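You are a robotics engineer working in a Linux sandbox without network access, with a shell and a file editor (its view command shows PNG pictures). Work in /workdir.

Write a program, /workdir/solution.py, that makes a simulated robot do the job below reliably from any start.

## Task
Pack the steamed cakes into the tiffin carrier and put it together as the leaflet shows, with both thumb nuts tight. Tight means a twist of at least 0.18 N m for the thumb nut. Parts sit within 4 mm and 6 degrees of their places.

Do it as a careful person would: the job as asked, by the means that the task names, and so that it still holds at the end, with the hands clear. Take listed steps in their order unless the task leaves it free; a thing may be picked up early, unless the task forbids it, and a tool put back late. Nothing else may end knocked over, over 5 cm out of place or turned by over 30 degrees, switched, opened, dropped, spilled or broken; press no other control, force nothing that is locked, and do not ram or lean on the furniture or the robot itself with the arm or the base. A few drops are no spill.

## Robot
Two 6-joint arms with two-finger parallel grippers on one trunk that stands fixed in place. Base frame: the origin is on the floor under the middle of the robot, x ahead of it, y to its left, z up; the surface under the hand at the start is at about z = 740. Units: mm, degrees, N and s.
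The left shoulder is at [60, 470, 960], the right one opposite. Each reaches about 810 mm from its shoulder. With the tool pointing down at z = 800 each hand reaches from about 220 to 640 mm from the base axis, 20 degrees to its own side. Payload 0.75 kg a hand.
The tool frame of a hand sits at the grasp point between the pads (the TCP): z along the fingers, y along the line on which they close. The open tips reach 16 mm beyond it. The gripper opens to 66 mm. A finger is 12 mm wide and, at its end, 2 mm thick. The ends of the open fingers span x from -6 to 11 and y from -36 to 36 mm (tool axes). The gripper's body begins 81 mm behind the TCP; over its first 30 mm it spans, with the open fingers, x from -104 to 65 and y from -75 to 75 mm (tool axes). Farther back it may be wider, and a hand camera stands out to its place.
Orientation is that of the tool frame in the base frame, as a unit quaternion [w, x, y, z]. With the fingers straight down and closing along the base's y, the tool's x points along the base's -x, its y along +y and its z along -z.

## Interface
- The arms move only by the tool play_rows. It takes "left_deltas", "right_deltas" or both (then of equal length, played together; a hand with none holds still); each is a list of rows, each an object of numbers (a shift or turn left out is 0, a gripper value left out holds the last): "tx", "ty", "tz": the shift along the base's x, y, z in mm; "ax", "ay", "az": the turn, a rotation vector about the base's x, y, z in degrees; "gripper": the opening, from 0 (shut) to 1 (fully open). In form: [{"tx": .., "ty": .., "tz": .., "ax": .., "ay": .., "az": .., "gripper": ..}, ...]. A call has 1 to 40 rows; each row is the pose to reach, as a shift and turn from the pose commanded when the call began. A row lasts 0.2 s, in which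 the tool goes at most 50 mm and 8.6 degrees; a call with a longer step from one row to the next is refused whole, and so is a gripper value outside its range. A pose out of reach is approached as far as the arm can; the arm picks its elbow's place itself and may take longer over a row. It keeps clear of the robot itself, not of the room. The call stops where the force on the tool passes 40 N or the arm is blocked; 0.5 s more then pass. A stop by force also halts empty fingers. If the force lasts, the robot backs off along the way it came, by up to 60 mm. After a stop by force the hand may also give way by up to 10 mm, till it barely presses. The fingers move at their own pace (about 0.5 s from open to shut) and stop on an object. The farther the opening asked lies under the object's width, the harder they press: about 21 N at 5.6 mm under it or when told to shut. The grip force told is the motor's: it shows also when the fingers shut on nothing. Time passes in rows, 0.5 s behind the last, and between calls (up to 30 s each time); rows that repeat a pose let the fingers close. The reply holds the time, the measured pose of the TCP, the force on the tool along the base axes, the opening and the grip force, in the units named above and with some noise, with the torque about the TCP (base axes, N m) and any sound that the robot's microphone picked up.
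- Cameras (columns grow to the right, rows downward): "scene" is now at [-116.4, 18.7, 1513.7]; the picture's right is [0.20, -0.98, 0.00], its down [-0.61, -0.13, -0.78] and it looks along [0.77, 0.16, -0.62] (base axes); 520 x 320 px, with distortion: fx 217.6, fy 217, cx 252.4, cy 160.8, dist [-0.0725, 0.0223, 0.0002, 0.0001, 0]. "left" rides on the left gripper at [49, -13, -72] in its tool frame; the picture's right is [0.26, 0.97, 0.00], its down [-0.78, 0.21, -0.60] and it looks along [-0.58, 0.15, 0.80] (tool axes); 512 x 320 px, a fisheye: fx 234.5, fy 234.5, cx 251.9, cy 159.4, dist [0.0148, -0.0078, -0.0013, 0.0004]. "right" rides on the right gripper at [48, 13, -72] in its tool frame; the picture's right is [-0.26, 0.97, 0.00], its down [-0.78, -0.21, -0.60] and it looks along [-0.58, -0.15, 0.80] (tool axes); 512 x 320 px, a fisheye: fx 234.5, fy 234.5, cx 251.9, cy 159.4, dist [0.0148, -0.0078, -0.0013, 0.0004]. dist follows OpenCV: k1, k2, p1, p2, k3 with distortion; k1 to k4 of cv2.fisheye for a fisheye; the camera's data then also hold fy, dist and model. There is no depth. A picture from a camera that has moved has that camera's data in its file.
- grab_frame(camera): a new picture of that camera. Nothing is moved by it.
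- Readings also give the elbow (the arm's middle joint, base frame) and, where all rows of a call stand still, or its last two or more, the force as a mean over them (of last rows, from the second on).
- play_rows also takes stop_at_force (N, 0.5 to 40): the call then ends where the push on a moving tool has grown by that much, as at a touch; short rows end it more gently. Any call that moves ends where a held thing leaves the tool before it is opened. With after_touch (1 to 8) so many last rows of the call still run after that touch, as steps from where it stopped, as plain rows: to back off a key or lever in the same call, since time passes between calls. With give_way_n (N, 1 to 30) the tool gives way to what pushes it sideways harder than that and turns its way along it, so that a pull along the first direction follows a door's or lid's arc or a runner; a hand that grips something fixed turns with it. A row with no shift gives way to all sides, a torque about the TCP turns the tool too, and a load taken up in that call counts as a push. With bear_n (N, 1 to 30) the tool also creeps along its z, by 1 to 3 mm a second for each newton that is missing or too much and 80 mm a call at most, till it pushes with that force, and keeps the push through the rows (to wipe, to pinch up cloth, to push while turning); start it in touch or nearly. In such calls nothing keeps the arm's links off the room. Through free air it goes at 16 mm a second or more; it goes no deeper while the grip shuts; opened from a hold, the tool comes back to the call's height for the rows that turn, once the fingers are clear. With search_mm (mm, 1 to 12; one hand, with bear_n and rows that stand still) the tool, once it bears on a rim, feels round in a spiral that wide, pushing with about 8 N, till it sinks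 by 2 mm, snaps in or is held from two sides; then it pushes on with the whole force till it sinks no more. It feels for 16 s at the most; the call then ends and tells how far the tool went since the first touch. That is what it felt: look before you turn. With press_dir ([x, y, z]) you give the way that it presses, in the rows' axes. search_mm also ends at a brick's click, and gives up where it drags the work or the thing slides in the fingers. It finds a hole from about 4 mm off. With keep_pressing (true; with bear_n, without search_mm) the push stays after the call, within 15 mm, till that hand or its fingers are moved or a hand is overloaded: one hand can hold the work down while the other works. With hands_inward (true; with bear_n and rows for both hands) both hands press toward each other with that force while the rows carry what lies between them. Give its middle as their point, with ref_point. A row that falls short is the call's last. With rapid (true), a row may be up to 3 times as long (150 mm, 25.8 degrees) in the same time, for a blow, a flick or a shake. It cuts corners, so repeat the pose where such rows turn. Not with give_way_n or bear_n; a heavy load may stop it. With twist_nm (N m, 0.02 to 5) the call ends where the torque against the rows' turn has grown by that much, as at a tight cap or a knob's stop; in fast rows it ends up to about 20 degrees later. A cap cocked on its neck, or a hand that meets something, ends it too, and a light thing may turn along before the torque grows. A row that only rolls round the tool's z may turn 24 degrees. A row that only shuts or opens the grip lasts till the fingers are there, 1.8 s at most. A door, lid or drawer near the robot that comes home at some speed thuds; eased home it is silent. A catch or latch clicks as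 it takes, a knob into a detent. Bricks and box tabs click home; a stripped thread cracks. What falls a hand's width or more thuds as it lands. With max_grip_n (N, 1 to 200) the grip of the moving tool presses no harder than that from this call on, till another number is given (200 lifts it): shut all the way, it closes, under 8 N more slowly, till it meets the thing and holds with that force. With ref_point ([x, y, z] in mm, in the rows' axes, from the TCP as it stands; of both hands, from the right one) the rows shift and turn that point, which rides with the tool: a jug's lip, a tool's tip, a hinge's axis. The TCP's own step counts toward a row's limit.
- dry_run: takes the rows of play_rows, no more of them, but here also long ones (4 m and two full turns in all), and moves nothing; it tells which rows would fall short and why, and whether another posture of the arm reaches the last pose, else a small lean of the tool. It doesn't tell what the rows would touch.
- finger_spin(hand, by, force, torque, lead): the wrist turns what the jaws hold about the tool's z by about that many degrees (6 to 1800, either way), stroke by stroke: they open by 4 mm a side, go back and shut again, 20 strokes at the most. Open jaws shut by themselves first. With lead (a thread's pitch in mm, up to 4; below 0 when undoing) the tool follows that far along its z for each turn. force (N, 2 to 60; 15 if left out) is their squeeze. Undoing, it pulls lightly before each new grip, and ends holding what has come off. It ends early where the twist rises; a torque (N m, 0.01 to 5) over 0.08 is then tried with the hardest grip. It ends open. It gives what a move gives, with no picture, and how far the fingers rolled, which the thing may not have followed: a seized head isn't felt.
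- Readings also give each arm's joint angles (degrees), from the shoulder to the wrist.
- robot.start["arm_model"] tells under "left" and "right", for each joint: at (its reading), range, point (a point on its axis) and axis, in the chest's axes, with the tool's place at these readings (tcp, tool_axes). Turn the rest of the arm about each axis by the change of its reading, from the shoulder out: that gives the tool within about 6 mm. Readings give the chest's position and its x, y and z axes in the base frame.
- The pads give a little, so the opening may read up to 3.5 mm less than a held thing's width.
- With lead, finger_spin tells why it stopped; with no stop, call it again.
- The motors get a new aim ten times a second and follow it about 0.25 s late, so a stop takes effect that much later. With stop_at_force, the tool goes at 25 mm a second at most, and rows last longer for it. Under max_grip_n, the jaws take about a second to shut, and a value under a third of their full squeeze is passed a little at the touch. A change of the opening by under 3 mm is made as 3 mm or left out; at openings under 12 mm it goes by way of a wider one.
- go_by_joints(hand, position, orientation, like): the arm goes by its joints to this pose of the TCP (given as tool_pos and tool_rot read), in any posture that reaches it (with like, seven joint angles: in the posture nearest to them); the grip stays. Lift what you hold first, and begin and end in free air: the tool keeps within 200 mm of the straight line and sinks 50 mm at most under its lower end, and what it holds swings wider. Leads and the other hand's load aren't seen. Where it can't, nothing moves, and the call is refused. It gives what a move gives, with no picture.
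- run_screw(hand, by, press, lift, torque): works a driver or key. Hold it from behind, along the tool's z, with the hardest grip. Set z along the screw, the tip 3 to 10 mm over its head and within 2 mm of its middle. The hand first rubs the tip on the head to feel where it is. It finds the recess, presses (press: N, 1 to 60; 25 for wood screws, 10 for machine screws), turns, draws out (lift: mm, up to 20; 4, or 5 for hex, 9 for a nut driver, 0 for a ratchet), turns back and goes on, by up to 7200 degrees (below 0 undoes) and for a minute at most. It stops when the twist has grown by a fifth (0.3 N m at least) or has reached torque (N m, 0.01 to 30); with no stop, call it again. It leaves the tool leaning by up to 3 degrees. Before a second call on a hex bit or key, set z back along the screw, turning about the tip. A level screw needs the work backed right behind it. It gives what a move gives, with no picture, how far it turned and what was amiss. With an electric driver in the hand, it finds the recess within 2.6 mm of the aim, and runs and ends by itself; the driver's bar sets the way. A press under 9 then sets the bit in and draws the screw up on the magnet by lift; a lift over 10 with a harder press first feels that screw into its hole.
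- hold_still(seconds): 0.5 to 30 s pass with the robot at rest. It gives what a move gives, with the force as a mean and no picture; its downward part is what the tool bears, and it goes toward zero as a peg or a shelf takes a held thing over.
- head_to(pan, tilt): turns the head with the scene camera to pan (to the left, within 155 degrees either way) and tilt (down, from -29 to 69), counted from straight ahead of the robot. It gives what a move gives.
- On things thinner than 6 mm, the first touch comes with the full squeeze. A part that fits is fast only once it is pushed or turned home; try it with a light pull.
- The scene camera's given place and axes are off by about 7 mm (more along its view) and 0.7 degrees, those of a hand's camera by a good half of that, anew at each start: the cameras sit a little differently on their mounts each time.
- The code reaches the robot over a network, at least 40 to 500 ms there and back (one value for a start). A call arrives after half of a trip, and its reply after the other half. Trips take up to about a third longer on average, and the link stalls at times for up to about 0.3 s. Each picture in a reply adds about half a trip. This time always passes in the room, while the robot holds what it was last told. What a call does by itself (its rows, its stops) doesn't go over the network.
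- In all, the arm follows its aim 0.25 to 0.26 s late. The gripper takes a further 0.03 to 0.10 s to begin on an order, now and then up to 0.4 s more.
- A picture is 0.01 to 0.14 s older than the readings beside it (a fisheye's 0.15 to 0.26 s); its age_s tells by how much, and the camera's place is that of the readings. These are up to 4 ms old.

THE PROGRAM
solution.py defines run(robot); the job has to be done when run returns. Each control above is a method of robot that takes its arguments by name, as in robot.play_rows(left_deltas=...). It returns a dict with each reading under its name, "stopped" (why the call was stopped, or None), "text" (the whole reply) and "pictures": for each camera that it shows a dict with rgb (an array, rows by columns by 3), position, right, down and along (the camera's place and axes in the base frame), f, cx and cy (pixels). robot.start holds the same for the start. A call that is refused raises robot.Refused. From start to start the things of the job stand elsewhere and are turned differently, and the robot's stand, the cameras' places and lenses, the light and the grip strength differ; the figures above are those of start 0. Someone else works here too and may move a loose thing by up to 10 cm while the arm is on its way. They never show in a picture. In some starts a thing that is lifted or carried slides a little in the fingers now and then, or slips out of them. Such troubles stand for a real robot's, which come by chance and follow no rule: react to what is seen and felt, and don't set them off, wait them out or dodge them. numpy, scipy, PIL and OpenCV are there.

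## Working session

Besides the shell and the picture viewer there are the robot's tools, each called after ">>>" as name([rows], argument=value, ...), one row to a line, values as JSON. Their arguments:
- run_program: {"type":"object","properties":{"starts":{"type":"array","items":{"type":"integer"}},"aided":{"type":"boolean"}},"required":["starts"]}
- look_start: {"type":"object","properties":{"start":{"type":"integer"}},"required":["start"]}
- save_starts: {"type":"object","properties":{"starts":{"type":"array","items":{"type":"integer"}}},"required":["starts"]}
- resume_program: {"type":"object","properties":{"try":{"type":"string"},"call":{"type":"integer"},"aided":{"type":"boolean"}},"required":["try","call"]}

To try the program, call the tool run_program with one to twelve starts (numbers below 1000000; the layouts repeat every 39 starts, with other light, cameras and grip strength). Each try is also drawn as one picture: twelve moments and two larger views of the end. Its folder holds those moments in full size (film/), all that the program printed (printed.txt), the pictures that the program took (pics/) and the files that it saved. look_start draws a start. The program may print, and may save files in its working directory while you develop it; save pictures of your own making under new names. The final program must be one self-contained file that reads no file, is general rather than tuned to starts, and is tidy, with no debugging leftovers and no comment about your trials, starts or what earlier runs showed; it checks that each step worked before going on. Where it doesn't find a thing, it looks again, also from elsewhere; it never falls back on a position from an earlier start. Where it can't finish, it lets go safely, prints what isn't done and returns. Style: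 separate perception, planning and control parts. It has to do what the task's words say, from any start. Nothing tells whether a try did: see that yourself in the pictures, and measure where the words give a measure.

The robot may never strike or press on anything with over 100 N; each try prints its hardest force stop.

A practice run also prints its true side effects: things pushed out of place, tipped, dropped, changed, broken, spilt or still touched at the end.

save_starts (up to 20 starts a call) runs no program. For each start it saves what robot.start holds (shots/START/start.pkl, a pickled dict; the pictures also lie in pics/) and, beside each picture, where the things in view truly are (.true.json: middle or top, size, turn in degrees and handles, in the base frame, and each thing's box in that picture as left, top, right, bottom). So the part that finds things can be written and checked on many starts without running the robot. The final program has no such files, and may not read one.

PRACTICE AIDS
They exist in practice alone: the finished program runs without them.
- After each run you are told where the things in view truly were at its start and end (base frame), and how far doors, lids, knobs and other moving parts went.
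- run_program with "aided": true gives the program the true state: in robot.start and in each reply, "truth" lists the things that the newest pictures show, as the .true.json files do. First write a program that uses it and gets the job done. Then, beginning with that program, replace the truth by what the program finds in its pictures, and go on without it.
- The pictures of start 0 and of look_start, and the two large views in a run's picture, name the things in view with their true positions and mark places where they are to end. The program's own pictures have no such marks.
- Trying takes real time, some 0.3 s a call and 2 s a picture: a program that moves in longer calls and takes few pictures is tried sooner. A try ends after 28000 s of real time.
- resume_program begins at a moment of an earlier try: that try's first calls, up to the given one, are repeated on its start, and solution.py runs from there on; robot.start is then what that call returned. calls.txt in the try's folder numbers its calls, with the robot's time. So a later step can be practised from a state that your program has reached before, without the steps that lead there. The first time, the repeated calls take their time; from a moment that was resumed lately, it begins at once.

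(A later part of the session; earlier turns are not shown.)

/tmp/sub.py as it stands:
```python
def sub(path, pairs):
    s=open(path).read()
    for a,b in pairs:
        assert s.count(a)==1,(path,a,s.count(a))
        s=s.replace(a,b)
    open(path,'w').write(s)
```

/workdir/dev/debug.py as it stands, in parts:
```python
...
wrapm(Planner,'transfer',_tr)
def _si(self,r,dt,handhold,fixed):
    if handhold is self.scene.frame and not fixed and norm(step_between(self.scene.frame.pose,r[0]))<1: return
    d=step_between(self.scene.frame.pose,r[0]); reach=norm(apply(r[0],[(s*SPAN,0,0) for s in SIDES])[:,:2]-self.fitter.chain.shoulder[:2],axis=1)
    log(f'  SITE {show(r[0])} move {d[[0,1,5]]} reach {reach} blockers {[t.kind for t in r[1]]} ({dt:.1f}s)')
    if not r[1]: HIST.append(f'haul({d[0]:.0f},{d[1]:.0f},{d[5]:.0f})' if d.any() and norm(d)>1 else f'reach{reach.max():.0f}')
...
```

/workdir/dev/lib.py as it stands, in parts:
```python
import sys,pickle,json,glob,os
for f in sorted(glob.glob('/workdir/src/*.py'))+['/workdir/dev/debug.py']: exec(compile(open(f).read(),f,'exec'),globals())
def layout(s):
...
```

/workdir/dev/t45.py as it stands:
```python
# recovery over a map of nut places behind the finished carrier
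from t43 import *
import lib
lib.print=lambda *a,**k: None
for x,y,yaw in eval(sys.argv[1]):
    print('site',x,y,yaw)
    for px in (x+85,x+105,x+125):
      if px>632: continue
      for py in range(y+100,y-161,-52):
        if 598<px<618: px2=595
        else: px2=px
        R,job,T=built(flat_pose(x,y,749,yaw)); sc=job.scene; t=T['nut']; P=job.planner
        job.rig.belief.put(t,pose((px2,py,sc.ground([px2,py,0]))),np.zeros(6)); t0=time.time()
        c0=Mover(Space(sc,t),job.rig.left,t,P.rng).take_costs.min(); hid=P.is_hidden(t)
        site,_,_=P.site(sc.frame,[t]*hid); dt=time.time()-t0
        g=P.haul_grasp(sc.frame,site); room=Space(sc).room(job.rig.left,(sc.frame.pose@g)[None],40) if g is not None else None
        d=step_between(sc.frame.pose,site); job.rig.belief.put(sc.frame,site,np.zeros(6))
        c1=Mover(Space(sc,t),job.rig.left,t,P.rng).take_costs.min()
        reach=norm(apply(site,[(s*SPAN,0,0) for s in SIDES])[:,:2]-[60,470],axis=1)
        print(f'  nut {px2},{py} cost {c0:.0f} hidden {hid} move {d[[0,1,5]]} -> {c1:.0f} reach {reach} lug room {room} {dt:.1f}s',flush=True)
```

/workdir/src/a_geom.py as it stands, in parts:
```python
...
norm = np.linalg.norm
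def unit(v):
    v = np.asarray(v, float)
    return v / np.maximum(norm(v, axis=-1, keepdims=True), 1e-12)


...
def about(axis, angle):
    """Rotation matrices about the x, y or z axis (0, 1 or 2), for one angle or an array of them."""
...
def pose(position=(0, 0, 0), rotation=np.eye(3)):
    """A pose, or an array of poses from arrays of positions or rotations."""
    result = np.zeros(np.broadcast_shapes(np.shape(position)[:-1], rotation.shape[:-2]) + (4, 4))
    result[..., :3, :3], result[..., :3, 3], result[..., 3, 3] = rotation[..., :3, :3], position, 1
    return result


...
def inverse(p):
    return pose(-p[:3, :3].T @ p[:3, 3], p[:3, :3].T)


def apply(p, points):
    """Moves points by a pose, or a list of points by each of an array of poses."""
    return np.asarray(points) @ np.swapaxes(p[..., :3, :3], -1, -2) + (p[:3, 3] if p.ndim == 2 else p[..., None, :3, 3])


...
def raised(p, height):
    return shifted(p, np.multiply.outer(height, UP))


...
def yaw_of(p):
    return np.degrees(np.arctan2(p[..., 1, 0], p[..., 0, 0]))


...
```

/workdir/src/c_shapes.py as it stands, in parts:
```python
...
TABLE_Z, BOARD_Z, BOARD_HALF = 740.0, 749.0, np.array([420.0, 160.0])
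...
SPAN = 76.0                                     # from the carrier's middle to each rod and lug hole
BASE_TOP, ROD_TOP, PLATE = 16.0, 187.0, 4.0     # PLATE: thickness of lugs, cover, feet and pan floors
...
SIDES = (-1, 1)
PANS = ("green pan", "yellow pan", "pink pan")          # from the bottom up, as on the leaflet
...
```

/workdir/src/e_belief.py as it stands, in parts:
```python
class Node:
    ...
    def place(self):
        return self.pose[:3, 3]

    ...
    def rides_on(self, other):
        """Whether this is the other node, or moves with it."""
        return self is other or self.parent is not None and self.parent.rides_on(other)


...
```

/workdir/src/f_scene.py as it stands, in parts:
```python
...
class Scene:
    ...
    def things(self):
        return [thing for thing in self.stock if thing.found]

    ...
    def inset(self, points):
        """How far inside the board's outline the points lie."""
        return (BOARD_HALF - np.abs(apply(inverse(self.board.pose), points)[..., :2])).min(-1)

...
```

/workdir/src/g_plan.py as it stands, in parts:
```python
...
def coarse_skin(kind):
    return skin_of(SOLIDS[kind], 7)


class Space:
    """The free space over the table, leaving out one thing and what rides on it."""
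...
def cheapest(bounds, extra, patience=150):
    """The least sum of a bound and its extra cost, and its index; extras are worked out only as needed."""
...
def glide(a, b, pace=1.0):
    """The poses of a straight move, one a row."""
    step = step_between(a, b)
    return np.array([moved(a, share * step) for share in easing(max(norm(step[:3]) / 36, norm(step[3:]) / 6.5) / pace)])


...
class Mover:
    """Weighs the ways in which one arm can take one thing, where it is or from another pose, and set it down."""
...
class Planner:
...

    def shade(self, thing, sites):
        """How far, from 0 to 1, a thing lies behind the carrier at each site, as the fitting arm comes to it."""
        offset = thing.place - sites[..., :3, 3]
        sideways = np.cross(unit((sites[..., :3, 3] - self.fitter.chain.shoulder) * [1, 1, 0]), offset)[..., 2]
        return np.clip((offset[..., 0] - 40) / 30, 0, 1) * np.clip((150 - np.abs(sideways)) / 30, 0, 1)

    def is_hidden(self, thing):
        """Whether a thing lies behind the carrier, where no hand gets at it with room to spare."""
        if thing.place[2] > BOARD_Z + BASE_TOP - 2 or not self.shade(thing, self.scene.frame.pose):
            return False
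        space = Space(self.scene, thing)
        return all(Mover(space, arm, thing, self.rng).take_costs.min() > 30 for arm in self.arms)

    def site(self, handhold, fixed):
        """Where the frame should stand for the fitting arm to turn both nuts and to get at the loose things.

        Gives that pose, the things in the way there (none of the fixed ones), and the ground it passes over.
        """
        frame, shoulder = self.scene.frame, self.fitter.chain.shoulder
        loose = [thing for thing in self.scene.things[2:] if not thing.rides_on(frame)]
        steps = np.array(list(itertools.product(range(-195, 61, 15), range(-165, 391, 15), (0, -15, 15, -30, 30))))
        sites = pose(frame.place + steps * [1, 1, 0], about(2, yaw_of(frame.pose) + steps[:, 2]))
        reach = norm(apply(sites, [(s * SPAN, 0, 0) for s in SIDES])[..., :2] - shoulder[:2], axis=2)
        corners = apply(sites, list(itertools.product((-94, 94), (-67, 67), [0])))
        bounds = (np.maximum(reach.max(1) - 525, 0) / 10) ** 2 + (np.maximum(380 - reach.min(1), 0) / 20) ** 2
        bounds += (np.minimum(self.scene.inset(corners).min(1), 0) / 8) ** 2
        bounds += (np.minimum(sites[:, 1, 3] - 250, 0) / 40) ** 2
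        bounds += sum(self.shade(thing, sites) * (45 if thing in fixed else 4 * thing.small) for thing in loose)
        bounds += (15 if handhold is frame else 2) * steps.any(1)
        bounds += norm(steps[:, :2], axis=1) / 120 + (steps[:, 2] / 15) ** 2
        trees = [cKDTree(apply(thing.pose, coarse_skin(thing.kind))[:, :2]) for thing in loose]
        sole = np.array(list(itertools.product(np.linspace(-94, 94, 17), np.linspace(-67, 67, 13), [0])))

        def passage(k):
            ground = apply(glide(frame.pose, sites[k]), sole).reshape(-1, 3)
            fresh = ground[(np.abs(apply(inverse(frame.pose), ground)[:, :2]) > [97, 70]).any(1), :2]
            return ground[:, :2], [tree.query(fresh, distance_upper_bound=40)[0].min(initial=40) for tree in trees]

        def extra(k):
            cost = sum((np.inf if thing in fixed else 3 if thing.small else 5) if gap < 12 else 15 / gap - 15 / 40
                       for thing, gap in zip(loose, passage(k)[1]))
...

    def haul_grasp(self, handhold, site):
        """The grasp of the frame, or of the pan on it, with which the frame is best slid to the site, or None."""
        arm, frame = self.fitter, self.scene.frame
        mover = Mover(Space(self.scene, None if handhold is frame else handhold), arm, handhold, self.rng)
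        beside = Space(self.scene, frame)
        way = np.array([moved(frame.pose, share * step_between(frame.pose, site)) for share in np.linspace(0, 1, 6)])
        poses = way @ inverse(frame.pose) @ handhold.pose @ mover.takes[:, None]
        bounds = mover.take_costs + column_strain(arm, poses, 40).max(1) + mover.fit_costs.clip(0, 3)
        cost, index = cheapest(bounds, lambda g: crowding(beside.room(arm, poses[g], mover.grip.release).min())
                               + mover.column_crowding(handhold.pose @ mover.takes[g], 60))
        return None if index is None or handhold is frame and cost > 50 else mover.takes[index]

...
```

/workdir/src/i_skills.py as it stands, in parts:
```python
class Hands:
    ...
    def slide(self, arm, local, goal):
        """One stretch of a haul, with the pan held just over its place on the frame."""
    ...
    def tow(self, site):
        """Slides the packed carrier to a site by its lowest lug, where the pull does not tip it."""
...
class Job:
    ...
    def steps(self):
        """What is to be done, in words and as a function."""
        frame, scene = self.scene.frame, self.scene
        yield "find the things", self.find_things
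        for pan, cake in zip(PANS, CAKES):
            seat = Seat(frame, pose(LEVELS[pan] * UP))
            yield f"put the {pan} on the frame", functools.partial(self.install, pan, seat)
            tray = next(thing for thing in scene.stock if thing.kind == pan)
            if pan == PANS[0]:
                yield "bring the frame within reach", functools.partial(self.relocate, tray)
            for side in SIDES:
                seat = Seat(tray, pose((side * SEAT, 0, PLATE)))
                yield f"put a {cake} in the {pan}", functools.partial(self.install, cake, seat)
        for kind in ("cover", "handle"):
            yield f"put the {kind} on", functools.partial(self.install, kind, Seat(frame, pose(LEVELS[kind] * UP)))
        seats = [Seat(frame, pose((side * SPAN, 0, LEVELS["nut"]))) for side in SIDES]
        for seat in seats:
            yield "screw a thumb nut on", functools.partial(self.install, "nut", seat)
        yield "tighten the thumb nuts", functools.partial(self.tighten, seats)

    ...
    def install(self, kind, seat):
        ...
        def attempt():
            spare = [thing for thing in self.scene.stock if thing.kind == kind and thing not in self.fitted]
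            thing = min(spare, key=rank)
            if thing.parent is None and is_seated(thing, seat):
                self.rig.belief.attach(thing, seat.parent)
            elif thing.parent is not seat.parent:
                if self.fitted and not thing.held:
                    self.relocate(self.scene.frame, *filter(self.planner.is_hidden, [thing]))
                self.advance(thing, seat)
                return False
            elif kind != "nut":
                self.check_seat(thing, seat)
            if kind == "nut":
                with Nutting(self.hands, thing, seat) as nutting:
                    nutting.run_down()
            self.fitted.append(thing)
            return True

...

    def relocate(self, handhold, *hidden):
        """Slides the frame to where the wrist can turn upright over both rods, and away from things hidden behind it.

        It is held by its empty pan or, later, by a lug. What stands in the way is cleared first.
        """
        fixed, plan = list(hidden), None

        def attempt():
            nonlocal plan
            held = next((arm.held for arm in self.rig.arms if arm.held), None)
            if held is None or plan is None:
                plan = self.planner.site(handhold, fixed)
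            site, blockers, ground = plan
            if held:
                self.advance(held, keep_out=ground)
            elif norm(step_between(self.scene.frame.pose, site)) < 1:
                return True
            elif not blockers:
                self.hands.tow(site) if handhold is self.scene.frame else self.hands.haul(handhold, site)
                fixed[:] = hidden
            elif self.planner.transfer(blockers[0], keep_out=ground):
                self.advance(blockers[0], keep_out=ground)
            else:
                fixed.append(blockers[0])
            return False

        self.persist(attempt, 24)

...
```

```bash
cd /workdir; python3 - <<'E'
import re
s=open('/workdir/src/g_plan.py').read()
a=s.index('    def shade(self'); b=s.index('    def haul_grasp(self')
s=s[:a]+'''    def shade(self, thing, sites):
        """How far, from 0 to 1, a thing lies behind the carrier at each site, as the fitting arm comes to it."""
        offset = thing.place - sites[..., :3, 3]
        sideways = np.cross(unit((sites[..., :3, 3] - self.fitter.chain.shoulder) * [1, 1, 0]), offset)[..., 2]
        return np.clip((offset[..., 0] - 40) / 30, 0, 1) * np.clip((150 - np.abs(sideways)) / 30, 0, 1)

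    def take_cost(self, thing, site):
        """What it would cost at least to take a thing if the carrier stood at that site."""
        frame = self.scene.frame
        present, frame.local = frame.local, site
        space = Space(self.scene, thing)
        frame.local = present
        return min(Mover(space, arm, thing, self.rng).take_costs.min(initial=150) for arm in self.arms)

    def site_costs(self, sites):
        """How ill each site suits the fitting arm for turning both nuts."""
        shoulder = self.fitter.chain.shoulder
        reach = norm(apply(sites, [(s * SPAN, 0, 0) for s in SIDES])[..., :2] - shoulder[:2], axis=2)
        corners = apply(sites, list(itertools.product((-94, 94), (-67, 67), [0])))
        costs = (np.maximum(reach.max(1) - 525, 0) / 10) ** 2 + (np.maximum(380 - reach.min(1), 0) / 20) ** 2
        costs += (np.minimum(self.scene.inset(corners).min(1), 0) / 8) ** 2
        return costs + (np.minimum(sites[:, 1, 3] - 250, 0) / 40) ** 2

    def site(self, fixed, wanted=None):
        """Where the frame should stand for the fitting arm to turn both nuts and to get at the small things.

        Gives that pose, the things in the way there (none of the fixed ones), and the ground it passes over.
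        Once packing has begun, it is only towed off for a clear gain, such as to free the thing wanted next.
        """
        frame, packed = self.scene.frame, wanted is not None
        loose = [thing for thing in self.scene.things[2:] if not thing.rides_on(frame)]
        steps = np.array(list(itertools.product(range(-180, 61, 30), range(-180, 391, 30), [0]) if packed else
                              itertools.product(range(-195, 61, 15), range(-60, 391, 15), (0, -15, 15, -30, 30))))
        sites = pose(frame.place + steps * [1, 1, 0], about(2, yaw_of(frame.pose) + steps[:, 2]))
        bounds = self.site_costs(sites) + sum(4 * self.shade(thing, sites) for thing in loose if thing.small)
        bounds += (15 if packed else 2) * steps.any(1) + norm(steps[:, :2], axis=1) / 120 + (steps[:, 2] / 15) ** 2
        hidden = packed and wanted.place[2] < BOARD_Z + BASE_TOP - 2 and self.shade(wanted, frame.pose) > 0
        unhindered = hidden and self.take_cost(wanted, raised(frame.pose, -1000))
        trees = [cKDTree(apply(thing.pose, coarse_skin(thing.kind))[:, :2]) for thing in loose]
        sole = np.array(list(itertools.product(np.linspace(-94, 94, 17), np.linspace(-67, 67, 13), [0])))

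        def passage(k):
            ground = apply(glide(frame.pose, sites[k]), sole).reshape(-1, 3)
            fresh = ground[(np.abs(apply(inverse(frame.pose), ground)[:, :2]) > [97, 70]).any(1), :2]
            return ground[:, :2], [tree.query(fresh, distance_upper_bound=40)[0].min(initial=40) for tree in trees]

        def extra(k):
            cost = sum((np.inf if thing in (*fixed, wanted) else 3 if thing.small else 5) if gap < 12
                       else 15 / gap - 15 / 40 for thing, gap in zip(loose, passage(k)[1]))
            if np.isinf(cost) or packed and steps[k].any() and self.haul_grasp(frame, sites[k]) is None:
                return np.inf
            return cost + (hidden and max(self.take_cost(wanted, sites[k]) - unhindered, 0))

        _, index = cheapest(bounds, extra, 600)
        ground, gaps = passage(index)
        return sites[index], [thing for thing, gap in zip(loose, gaps) if gap < 12], ground

'''+s[b:]
open('/workdir/src/g_plan.py','w').write(s)
import sys; sys.path.insert(0,'/tmp')
from sub import sub
sub('/workdir/src/i_skills.py',[
('''functools.partial(self.relocate, tray)''','''functools.partial(self.relocate, haul)'''),
('''            if pan == PANS[0]:
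''','''            if pan == PANS[0]:
                haul = functools.partial(self.hands.haul, tray)
'''),
('''self.relocate(self.scene.frame, *filter(self.planner.is_hidden, [thing]))''','''self.relocate(self.hands.tow, thing)'''),
('''    def relocate(self, handhold, *hidden):
        """Slides the frame to where the wrist can turn upright over both rods, and away from things hidden behind it.

        It is held by its empty pan or, later, by a lug. What stands in the way is cleared first.
        """
        fixed, plan = list(hidden), None
''','''    def relocate(self, slide, wanted=None):
        """Slides the frame to where the arm gets at both rods and at a wanted thing, clearing the way first."""
        fixed, plan = [], None
'''),
('''self.planner.site(handhold, fixed)''','''self.planner.site(fixed, wanted)'''),
('''                self.hands.tow(site) if handhold is self.scene.frame else self.hands.haul(handhold, site)
                fixed[:] = hidden
''','''                slide(site)
                fixed.clear()
''')])
sub('/workdir/dev/debug.py',[('def _si(self,r,dt,handhold,fixed):\n    if handhold is self.scene.frame and not fixed and','def _si(self,r,dt,fixed,wanted=None):\n    if wanted and dt<.5 and')])
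sub('/workdir/dev/t45.py',[('hid=P.is_hidden(t)','hid=P.shade(t,sc.frame.pose)'),('P.site(sc.frame,[t]*hid)','P.site([],t)'),('hidden {hid}','shade {hid:.1f}')])
E
cd dev; OMP_NUM_THREADS=1 python3 t45.py "[(500,250,-90),(535,325,-90)]"; cat /tmp/t44?.txt | wc -l
```

```text
site 500 250 -90
  nut 585,350 cost 55 shade 0.8 move [-60.   0.   0.] -> 5 reach [406.4 481.7] lug room [6.4] 2.6s
  nut 585,298 cost 99 shade 1.0 move [-90. -30.   0.] -> 5 reach [390.9 478.3] lug room [6.4] 2.9s
  nut 585,246 cost inf shade 1.0 move [  0. 180.   0.] -> 4 reach [441.5 455. ] lug room [6.4] 3.1s
  nut 585,194 cost inf shade 1.0 move [  0. 120.   0.] -> 5 reach [440.7 473.9] lug room [6.4] 2.2s
  nut 585,142 cost 89 shade 1.0 move [ 0. 90.  0.] -> 5 reach [443.3 485.8] lug room [6.4] 2.0s
  nut 585,90 cost 8 shade 1.0 move [0. 0. 0.] -> 8 reach [463.  530.3] lug room [6.4] 0.6s
  nut 595,350 cost 55 shade 0.6 move [-60.   0.   0.] -> 6 reach [406.4 481.7] lug room [6.4] 4.5s
  nut 595,298 cost inf shade 1.0 move [  0. 210.   0.] -> 5 reach [444.9 448.3] lug room [6.4] 3.5s
  nut 595,246 cost inf shade 1.0 move [  0. 180.   0.] -> 5 reach [441.5 455. ] lug room [6.4] 2.8s
  nut 595,194 cost inf shade 1.0 move [  0. 120.   0.] -> 5 reach [440.7 473.9] lug room [6.4] 2.1s
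  nut 595,142 cost inf shade 1.0 move [ 0. 90.  0.] -> 5 reach [443.3 485.8] lug room [6.4] 1.2s
  nut 595,90 cost 10 shade 1.0 move [0. 0. 0.] -> 10 reach [463.  530.3] lug room [6.4] 0.4s
  nut 625,350 cost inf shade 0.2 move [-60. 240.   0.] -> 49 reach [391.9 384.1] lug room [6.4] 3.7s
  nut 625,298 cost inf shade 1.0 move [-30. 210.   0.] -> 15 reach [415.3 418.9] lug room [6.4] 3.5s
  nut 625,246 cost inf shade 1.0 move [  0. 180.   0.] -> 14 reach [441.5 455. ] lug room [6.4] 1.7s
  nut 625,194 cost inf shade 1.0 move [ 30. 120.   0.] -> 13 reach [470.6 501.9] lug room [6.4] 1.1s
  nut 625,142 cost inf shade 1.0 move [ 0. 90.  0.] -> 13 reach [443.3 485.8] lug room [6.4] 0.6s
  nut 625,90 cost 78 shade 1.0 move [ 0. 60.  0.] -> 14 reach [447.9 499.3] lug room [6.4] 0.4s
site 535 325 -90
  nut 620,425 cost inf shade 1.0 move [-60. -90.   0.] -> 71 reach [444.4 518.6] lug room [6.4] 4.4s
  nut 620,373 cost inf shade 1.0 move [-90. 180.   0.] -> 70 reach [400.7 387.2] lug room [6.4] 5.4s
  nut 620,321 cost inf shade 1.0 move [  0. 150.   0.] -> 69 reach [481.9 480.3] lug room [6.4] 3.6s
  nut 620,269 cost inf shade 1.0 move [  0. 120.   0.] -> 9 reach [477.7 485.6] lug room [6.4] 2.3s
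  nut 620,217 cost inf shade 1.0 move [ 0. 90.  0.] -> 8 reach [475.5 492.7] lug room [6.4] 1.8s
  nut 620,165 cost 70 shade 0.7 move [ 0. 30.  0.] -> 8 reach [476.6 512. ] lug room [6.4] 0.6s
503
```

```bash
cd /workdir; ls; ls src dev old; wc -l src/*.py; wc -l /tmp/t44a.txt /tmp/t44b.txt; ps aux | grep python | head
```

```text
__pycache__
dev
old
pics
runs
shots
solution.py
src
start0
v
dev:
ba.py
base.py
colours.json
colours_new.json
debug.py
e1.py
e2.py
eq.py
fake.py
fitfinger.py
fitfinger2.py
full.py
jr.py
kin.py
lay.py
learncol.py
lg.sh
lib.py
map.py
mk.sh
mkck.py
mont.py
o0000.jpg
o0034.jpg
o0038.jpg
o0043.jpg
o0375.jpg
om.py
poses005.pkl
replay.py
rg.sh
rp.py
rs.sh
sag.py
sag2.py
sag3.py
shapes0.py
t1.py
t10.py
t11.py
t12.py
t13.py
t14.py
t15.py
t16.py
t17.py
t18.py
t19.py
t2.py
t20.py
t21.py
t22.py
t23.py
t24.py
t25.py
t26.py
t27.py
t28.py
t29.py
t3.py
t30.py
t31.py
t32.py
t33.py
t34.py
t35.py
t36.py
t37.py
t38.py
t4.py
t40.py
t41.py
t42.py
t43.py
t44.py
t45.py
t5.py
t6.py
t7.py
t8.py
t9.py
thr.sh
tq.py
tr.py
two.sh
up.py
x1.py
x2.py
x3.py
x4.py
x5.py
x6.py
x7.py
x8.py
x9.py

old:
a_geom.py
b_solids.py
d_view.py
lib.py
shapes0.py
solution_v13.py
src_v10
src_v11
src_v12
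src_v13
src_v2
src_v3
src_v4
src_v5
src_v6
src_v7
src_v8
src_v9

src:
a_geom.py
b_solids.py
c_shapes.py
d_view.py
e_belief.py
f_scene.py
g_plan.py
h_control.py
i_skills.py
   171 src/a_geom.py
   121 src/b_solids.py
    90 src/c_shapes.py
   223 src/d_view.py
   240 src/e_belief.py
   390 src/f_scene.py
   509 src/g_plan.py
   162 src/h_control.py
   589 src/i_skills.py
  2495 total
  297 /tmp/t44a.txt
  267 /tmp/t44b.txt
  564 total
agent    12632  0.0  0.0   4320  2688 ?        S    05:53   0:00 grep python
```

```bash
cd /workdir; cat src/f_scene.py
```

```text
class Finder:
    """Finds things anywhere in one picture, among the colours that the known things do not explain."""

    TELLS = {"frame": ["wood"], "cover": ["cover"], "handle": ["knob"], "nut": ["brass", "tipped brass"],
             **{kind: ["enamel"] for kind in PANS}, **{kind: [kind] for kind in CAKES}}
    # By family: the height of what shows best, its least area, and how far off its middle may seem.
    MARKS = {"frame": (BASE_TOP, 4000, 60), "pan": (PAN_HEIGHT, 2500, 36), "cover": (PLATE, 3000, 36),
             "handle": (55, 400, 18), "cake": (31, 120, 10), "nut": (10, 100, 8)}
    FLOORS = {"pan": (PLATE, 48), "cover": (PLATE, 80), "frame": (BASE_TOP, 85)}    # height and radius

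    def __init__(self, scene, view):
        self.scene, self.view, self.eye = scene, view, view.pose[:3, 3]
        self.explain()

    def explain(self):
        """Works out how far off the known things are in each pixel, and how badly they suit its colour."""
        view, size = self.view, self.view.free.shape[::-1]
        pixels = view.grid[::2, ::2]
        depth, _, material = cast(self.scene.things, self.eye, view.rays(pixels.reshape(-1, 2) + 0.5))
        self.depth, material = (
            cv2.resize(np.float32(values).reshape(pixels.shape[:2]), size, interpolation=cv2.INTER_NEAREST)
            for values in (np.minimum(depth, 2000), material))
        self.unexplained = np.full(view.free.shape, MISFIT, np.float32)
        for index in np.unique(material).astype(int):
            near = cv2.dilate(np.uint8(material == index), np.ones((3, 3), np.uint8)) > 0
            self.unexplained[near] = np.minimum(self.unexplained, view.misfit(index))[near]

    def patches(self, thing):
        """The middle pixels of the largest unexplained patches of the thing's colour."""
        misfit = np.min([self.view.misfit(MATERIAL[name]) for name in self.TELLS[thing.kind]], 0)
        mask = (misfit < 5) & (misfit < self.unexplained - 2) & (self.depth < 600) & self.view.shows(self.view.grid)
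        mask = cv2.morphologyEx(np.uint8(mask), cv2.MORPH_OPEN, np.ones((3, 3)))
        count, labels, _, middles = cv2.connectedComponentsWithStats(mask)
        areas = np.bincount(labels.ravel(), (self.depth.ravel() / self.view.focal[0]) ** 2, count)
        least = self.MARKS[thing.family][1]
        return [middles[k] for k in np.argsort(-areas) if k and least < areas[k] < 22 * least][:4]

    def lead(self, thing):
        """What shows best of a thing and its riders."""
        broad = [rider for rider in self.scene.group(thing) if rider.family in ("pan", "cover")]
        return max(broad, key=lambda rider: rider.place[2], default=thing)

    def guesses(self, thing, pixel):
        """Poses in which the thing could rest behind that pixel."""
        lead = self.lead(thing)
        mark = self.MARKS[lead.family][0] + lead.place[2] - thing.place[2]
        if not thing.small:
            x, y, _ = self.view.on_plane(pixel, BOARD_Z + mark)
            standing = [flat_pose(x, y, self.scene.ground([x, y, 0]), yaw) for yaw in range(-180, 0, 10)]
            lying = about(2, np.arange(0, 360, 10)) @ about(0, 92.5) if thing.family == "handle" else ()
            return standing + [self.rested(thing, rotation, pixel, mark) for rotation in lying]
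        floors = list(self.floors(pixel, mark))
        near_step = floors or abs(self.scene.inset(self.view.on_plane(pixel, BOARD_Z + mark))) < 24
        tilts = {"cake": (80, 20), "nut": (90, 20, 48)}[thing.family][:3 if near_step else 1]
        turns = [np.eye(3), about(1, 180)] + [about(2, a) @ about(1, t) for t in tilts for a in range(0, 360, 30)]
        return [self.rested(thing, rotation, pixel, mark, max(floors, default=None)) for rotation in turns]

    def floors(self, pixel, mark):
        """The heights of the parts on which a small thing behind that pixel could lie."""
        for other in self.scene.things:
            if other.family in self.FLOORS:
                height, radius = self.FLOORS[other.family]
                floor = other.place[2] + height
                if norm(self.view.on_plane(pixel, floor + mark)[:2] - other.place[:2]) < radius:
                    yield floor

    def rested(self, thing, rotation, pixel, mark, floor=None):
        """The thing so turned, resting on a floor or the ground, with the mark on its axis behind the pixel."""
        at = pose((0, 0, floor or BOARD_Z), rotation)
        for _ in range(3):
            at = shifted(at, self.view.on_plane(pixel, apply(at, mark * UP)[2]) - apply(at, mark * UP))
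            points = apply(at, SKINS[thing.kind])
            at = raised(at, ((floor or self.scene.ground(points)) - points[:, 2]).max())
        return at

    def threaded(self, thing):
        """Poses in which a thing that was last over the rods could hang on them."""
        if not self.scene.on_rods(thing, 70):
            return []
        frame = self.scene.frame.pose
        x = np.sign(apply(inverse(frame), thing.place)[0]) * SPAN * thing.small
        caught = THREAD_END - (PAN_HEIGHT - PLATE) * (thing.family == "pan") + 10 * thing.small
        return [frame @ pose((x, 0, z)) for z in (LEVELS[thing.kind], caught)]

    def surface(self, thing):
        """Points of the thing and its riders that face the camera, their materials, and the pixels each stands for."""
        outline = self.view.project(apply(thing.pose, SKINS[thing.kind][::7]))
        low, high = outline.min(0) - 2, outline.max(0) + 2
        step = np.sqrt(np.prod(high - low) / 600)
        rays = self.view.rays(np.stack(np.meshgrid(*map(np.arange, low, high, (step, step))), -1).reshape(-1, 2))
        depth, _, material = cast(self.scene.group(thing), self.eye, rays)
        hit = np.isfinite(depth)
        return self.eye + depth[hit, None] * rays[hit], material[hit], step ** 2

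    def compare(self, points, materials):
        """For each point: whether it would show, its misfit, and by how much that is the better one."""
        pixels = self.view.project(points)
        shown = self.view.shows(pixels) & (norm(points - self.eye, axis=-1) < self.view.sample(pixels, self.depth) + 12)
        misfit = self.view.misfit_at(pixels, materials)
        return shown, misfit, shown * (self.view.sample(pixels, self.unexplained) - misfit)

    def slide(self, thing, at):
        """The best pose beside a guess, and its score."""
        thing.local = at
        points, materials, area = self.surface(thing)
        reach = self.MARKS[thing.family][2]
        steps = np.linspace(-reach, reach, 7 if reach < 20 else 13)
        shifts = np.array(list(itertools.product(steps, steps, [0])))
        scores = area * self.compare(points + shifts[:, None], materials)[2].sum(1)
        return scores.max() * (1 if tilt_of(at) < 1 else 0.93), shifted(at, shifts[scores.argmax()])

    def proofs(self, thing):
        """The materials that have to show; pans differ only by the colour of their walls."""
        alike = thing.family == "pan" and sum(other.family == "pan" for other in self.scene.missing) > 1
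        return [thing.kind] if alike else self.TELLS[self.lead(thing).kind]

    def vet(self, thing, at, hanging):
        """Fits the thing from a guess; gives the fit, undone, and a score that is 0 if it does not convince."""
        loose = tilt_of(at) > 1
        spread = thing.spread(3, 2, 10, 10) if loose else thing.spread(3 if thing.small else 6, yaw=5)
        self.scene.belief.put(thing, at, thing.spread(2, 4, 4, 2) if hanging else spread)
        group = self.scene.group(thing)
        fit = Fit(self.scene.belief, self.view, self.scene.things + group, group).search().refine()
        count, share = fit.support(*group)
        points, materials, area = self.surface(thing)
        shown, misfit, gain = self.compare(points, materials)
        own = shown & np.isin(materials, [MATERIAL[name] for name in self.proofs(thing)])
        least_share, least_gain = (0.68, 2.5) if thing.small else (0.55, 1.5)
        good = (count >= 14 and share > least_share and shown.mean() > (0.3 if hanging else 0.5)
                and area * own.sum() > 25 and np.median(misfit[own]) < 4 and gain[shown].mean() > least_gain
                and apply(inverse(self.scene.board.pose), thing.place)[1] < BOARD_HALF[1] + 35)
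        fit.undo()
        return (area * gain.sum() * (0.93 if loose else 1) * share ** 0.5 if good else 0), fit

    def candidates(self, thing):
        """Groups of likely poses, and whether the thing hangs on the rods in them."""
        yield self.threaded(thing), True
        for pixel in self.patches(self.lead(thing)):
            slid = sorted((self.slide(thing, at) for at in self.guesses(thing, pixel)), key=lambda entry: -entry[0])
            best = slid[:4 if thing.kind in TIPPED_SOLIDS else 2]
            yield [at for score, at in best if score > 0.75 * abs(best[0][0])], False

    def find(self, thing):
        """Tells whether the thing, which is not among the known ones, was found."""
        last = thing.local
        for poses, hanging in self.candidates(thing):
            vetted = (self.vet(thing, at, hanging) for at in poses)
            score, fit = max(vetted, key=lambda entry: entry[0], default=(0, None))
            if score:
                fit.keep()
                self.scene.accept(thing)
                if not thing.small:
                    self.scene.forget_within(thing)
                self.explain()
                return True
        thing.local = last
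        return False


class Scene:
    """The things on the table, and the looks that keep their poses up to date."""

    KINDS = ("board", "table", "frame", "cover") + PANS + ("handle",) + 2 * CAKES + 2 * ("nut",)

    def __init__(self, rig):
        self.rig, self.belief = rig, rig.belief
        self.stock = [self.belief.add(Thing(kind), np.zeros(6)) for kind in self.KINDS]
        self.board, self.table, self.frame = self.stock[:3]
        self.table.parent = self.board
        self.gains, self.seen = {}, {}
        self.astray = False     # the carrier may have moved, and is to be looked at from above

    @property
    def things(self):
        return [thing for thing in self.stock if thing.found]

    @property
    def missing(self):
        return [thing for thing in self.stock if not thing.found and thing.parent is None]

    def group(self, thing):
        return [other for other in self.stock if other.rides_on(thing)]

    def accept(self, thing):
        for member in self.group(thing):
            member.found = True

    def forget(self, thing):
        self.belief.put(thing, thing.pose, np.zeros(6))
        for member in self.group(thing):
            member.found = False

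    def forget_within(self, large):
        """Forgets the small things that seemed to lie where a large one stands: they may be parts of it."""
        covered = apply(large.pose, SKINS[large.kind])[:, :2]
        for thing in self.things:
            if thing.small and thing.parent is None and norm(covered - thing.place[:2], axis=1).min() < 6:
                self.forget(thing)

    def inset(self, points):
        """How far inside the board's outline the points lie."""
        return (BOARD_HALF - np.abs(apply(inverse(self.board.pose), points)[..., :2])).min(-1)

    def ground(self, points):
        return np.where(self.inset(points) > 0, BOARD_Z, TABLE_Z)

    def on_rods(self, thing, above=3):
        """Whether a part of the carrier is over its place, and at most that far above the tips of the rods."""
        x, y, z = apply(inverse(self.frame.pose), thing.place)
        over = thing.kind in LEVELS and np.hypot(abs(x) - SPAN * thing.small, y) < 12
        return over and BASE_TOP - 5 < z < ROD_TOP + above

    def find_board(self, picture):
        """Finds the dark board on the wooden table in a picture of the scene camera."""
        view = View(picture, Node(camera_pose(picture)))
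        edge = np.linspace(-0.95, 0.95, 20)
        border = np.array([p for s in SIDES for t in edge for p in ((t, s), (s, t))])
        rings = [np.c_[border * BOARD_HALF + (np.abs(border) == 1) * border * off, np.zeros(len(border))]
                 for off in (14, -10, -50)]
        middles = np.array(list(itertools.product(range(340, 660, 7), range(-150, 500, 7), [BOARD_Z])))
        best = (-np.inf, None)
        for yaw in NOMINAL_YAW + np.arange(-12, 13, 2):
            outside, inside, within = (view.sample(view.project(middles[:, None] + ring @ about(2, yaw).T), view.warmth)
                                       for ring in rings)
            scores = (np.clip(outside - inside, 0, 0.1) - np.clip(-within - 0.07, 0, 0.2)).mean(1)
            best = max(best, (scores.max(), flat_pose(*middles[scores.argmax()], yaw)), key=lambda entry: entry[0])
        if best[0] > 0.02:
            self.belief.put(self.board, best[1], self.board.spread(14, yaw=1.5))
            self.accept(self.board)
        return self.board.found

    def find_mount(self, arm, picture):
        """Places a hand's camera on its mount by the outlines of the fingers."""
        arm.hand.solids = gripper_solids(arm.gap)
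        Fit(self.belief, View(picture, arm.camera), [arm.hand], [arm.hand]).search().refine().keep()

    def hand_view(self, arm, picture=None):
        picture = picture or self.rig.picture(arm.name)
        arm.linkage.read = camera_pose(picture) @ inverse(arm.told_mount)
        view = View(picture, arm.camera)
        view.hide([apply(arm.pose, solid.samples[0]) for solid in gripper_solids(arm.gap)], 4)
        self.balance(view, arm.name)
        return view

    def balance(self, view, name):
        """Scales the colours so that the work board is of its usual grey."""
        pixels = view.grid[4::8, 4::8].reshape(-1, 2)
        pixels = pixels[view.shows(pixels)]
        material = cast(self.things, view.pose[:3, 3], view.rays(pixels))[2]
        colours = view.sample(pixels[material == MATERIAL["board"]], view.raw)
        colours = colours[np.ptp(colours, axis=1) < 0.3 * colours.max(1)]
        if len(colours) > 60:
            self.gains[name] = 80 / np.maximum(np.median(colours, 0), 20)
        view.image = view.raw * np.float32(self.gains.get(name, 0.8))

    def look(self, arm, *focus, picture=None):
        """Corrects the belief by a picture of that hand; tells whether the things in focus showed."""
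        return self.correct(self.hand_view(arm, picture), focus)

    def correct(self, view, focus):
        for thing in self.things[2:]:
            if thing.parent is None:
                self.belief.loosen(thing, thing.spread(0.25, yaw=0.15))
            elif thing.parent is self.frame and not thing.small:
                home = flat_pose(0, 0, LEVELS[thing.kind], 180 * round(yaw_of(thing.local) / 180))
                self.belief.relax(thing, home, thing.spread(1, 0.6, 1, 0.6), 0.85)
        self.register(view, [thing for thing in self.things if thing is not self.table
                             and not any(map(thing.rides_on, focus))])
        for thing in focus:
            self.track(view, thing, focus)
        for thing in self.things[2:]:
            absent = thing.parent is None and self.in_sight(thing) and not self.shows(thing)
            if absent and (thing in focus or self.belied(thing)):
                self.find_again(view, thing)
        if self.in_sight(self.frame):
            self.astray = self.belied(self.frame)
        if self.missing:
            finder = Finder(self, view)
            for thing in self.missing:
                finder.find(thing)
        return all(map(self.shows, focus))

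    def inspect(self, arm, thing):
        """A close look that also questions which way up a small thing lies; tells whether the thing showed."""
        view = self.hand_view(arm)
        shown = self.correct(view, [thing])
        unsteady = thing.small and (1 < tilt_of(thing.pose) < 172 or self.inset(thing.place) < 15)
        if thing.parent is None and (unsteady or thing.hold == "leg") and self.seen[thing][0] < np.inf:
            self.find_again(view, thing)
        oblique = abs(unit(thing.place - view.pose[:3, 3]) @ thing.pose[:3, 2]) < 0.97
        if thing.family == "nut" and abs(thing.pose[2, 2]) > 0.95 and oblique:
            top = apply(thing.pose, (NUT_HEIGHT + COLLAR * thing.held) * UP)
            self.question(view, thing, [pose(top, about(1, 180 * (thing.pose[2, 2] > 0)))], "hole")
        if thing.parent is None and thing.family in ("pan", "cover") and self.evidence(view, thing, "steel")[0] < 0.55:
            self.question(view, thing, thing.pose @ pose(rotation=about(2, np.arange(15, 180, 15))), "steel")
        glimpsed = thing.family == "cake" and self.seen[thing][0] < 55     # too little to tell it from wood
        return (shown or self.shows(thing)) and not glimpsed

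    def evidence(self, view, thing, material, at=None):
        """Fits the thing from its pose or another; gives the share of a material's edges that show, and the fit."""
        before = self.belief.saved()
        if at is not None:
            spread = thing.spread(1.5, 1.5, 2) if thing.held else thing.spread(3, yaw=6)
            self.belief.put(thing, thing.local @ inverse(thing.pose) @ at, spread, thing.parent)
        fit = Fit(self.belief, view, self.things, [thing]).search().refine()
        self.belief.restore(before)
        found = fit.good[(fit.edges["material"] == MATERIAL[material]).any(1)]
        return found.sum() / max(len(found), 15), fit

    def question(self, view, thing, rivals, material):
        """Takes on a rival pose if it suits the edges of a telling material better.

        The lugs tell how a round part is turned, and the hole which way up a nut stands.
        """
        share, fit = max((self.evidence(view, thing, material, at) for at in rivals), key=lambda entry: entry[0])
        if share > self.evidence(view, thing, material)[0] + 0.2 and fit.support(thing)[1] > 0.6:
            fit.keep()
            self.seen[thing] = fit.support(thing)

    def register(self, view, firm):
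        """Fits the camera to the things that are where they were."""
        self.seen = {}
        for _ in range(3):
            if not firm:
                return
            fit = self.fit_camera(view, firm)
            self.seen.update({thing: fit.support(thing) for thing in firm})
            good = [thing for thing in firm if self.seen[thing][1] >= 0.4]
            if all(thing in good or self.seen[thing][0] < 6 for thing in firm):
                fit.keep()
                return
            fit.undo()
            firm = good

    def fit_camera(self, view, firm):
        """Where most edges are missed, the hand may be farther from its readings than they allow for."""
        fit = Fit(self.belief, view, self.things, firm).search().refine()
        count, share = fit.support(*firm)
        if count > 150 and share < 0.5:
            fit.undo()
            self.belief.loosen(view.camera.parent, [3, 3, 3, 1, 1, 1])
            wider = Fit(self.belief, view, self.things, firm).search().refine()
            if wider.support(*firm)[1] > share + 0.15:
                return wider
            fit.set(fit.x)
        return fit

    def track(self, view, thing, focus):
        """Fits one thing, with those that ride on it, near where it is thought to be."""
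        group = [member for member in self.group(thing) if member is thing or member not in focus]
        easily_mistaken = thing.parent is self.frame if thing.family == "nut" else thing.small and bool(thing.parent)
        for wider in (0,) if easily_mistaken else (0, 1):
            before = self.belief.saved()
            self.belief.loosen(thing, wider * (thing.spread(5, 5, 8, 8) if thing.parent else thing.spread(8, yaw=6)))
            fit = Fit(self.belief, view, self.things, group)
            fit = fit.refine(slack=4) if thing.held and thing.family == "cake" else fit.search().refine()
            self.seen[thing] = fit.support(*group)
            if self.shows(thing):
                fit.keep()
                return
            self.belief.restore(before)
            if not self.in_sight(thing):
                return

    def find_again(self, view, thing):
        """Looks all over the picture for a thing that is not where it was; it is left there if that fails."""
        before = self.belief.saved()
        self.forget(thing)
        if Finder(self, view).find(thing):
            self.seen[thing] = (np.inf, 1)
        else:
            self.belief.restore(before)
            self.accept(thing)

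    def shows(self, thing):
        """Whether the last picture bore the thing out; a cake's outline is vague in the fingers and in a pan."""
        count, share = self.seen.get(thing, (0, 0))
        vague = thing.family == "cake" and thing.parent is not None
        return count >= 12 and share > (0.33 if vague else 0.4 if count > 150 and thing is self.frame else 0.5)

    def in_sight(self, thing):
        """Whether enough of the thing lay in the last picture to tell it from others."""
        return self.seen.get(thing, (0, 0))[0] > (80 if thing is self.frame else 20)

    def belied(self, thing):
        """Whether the last picture should have shown the thing well, and did not."""
        count, share = self.seen.get(thing, (0, 0))
        return count > 30 and share < (0.3 if self.in_sight(thing) else 0.15)
```

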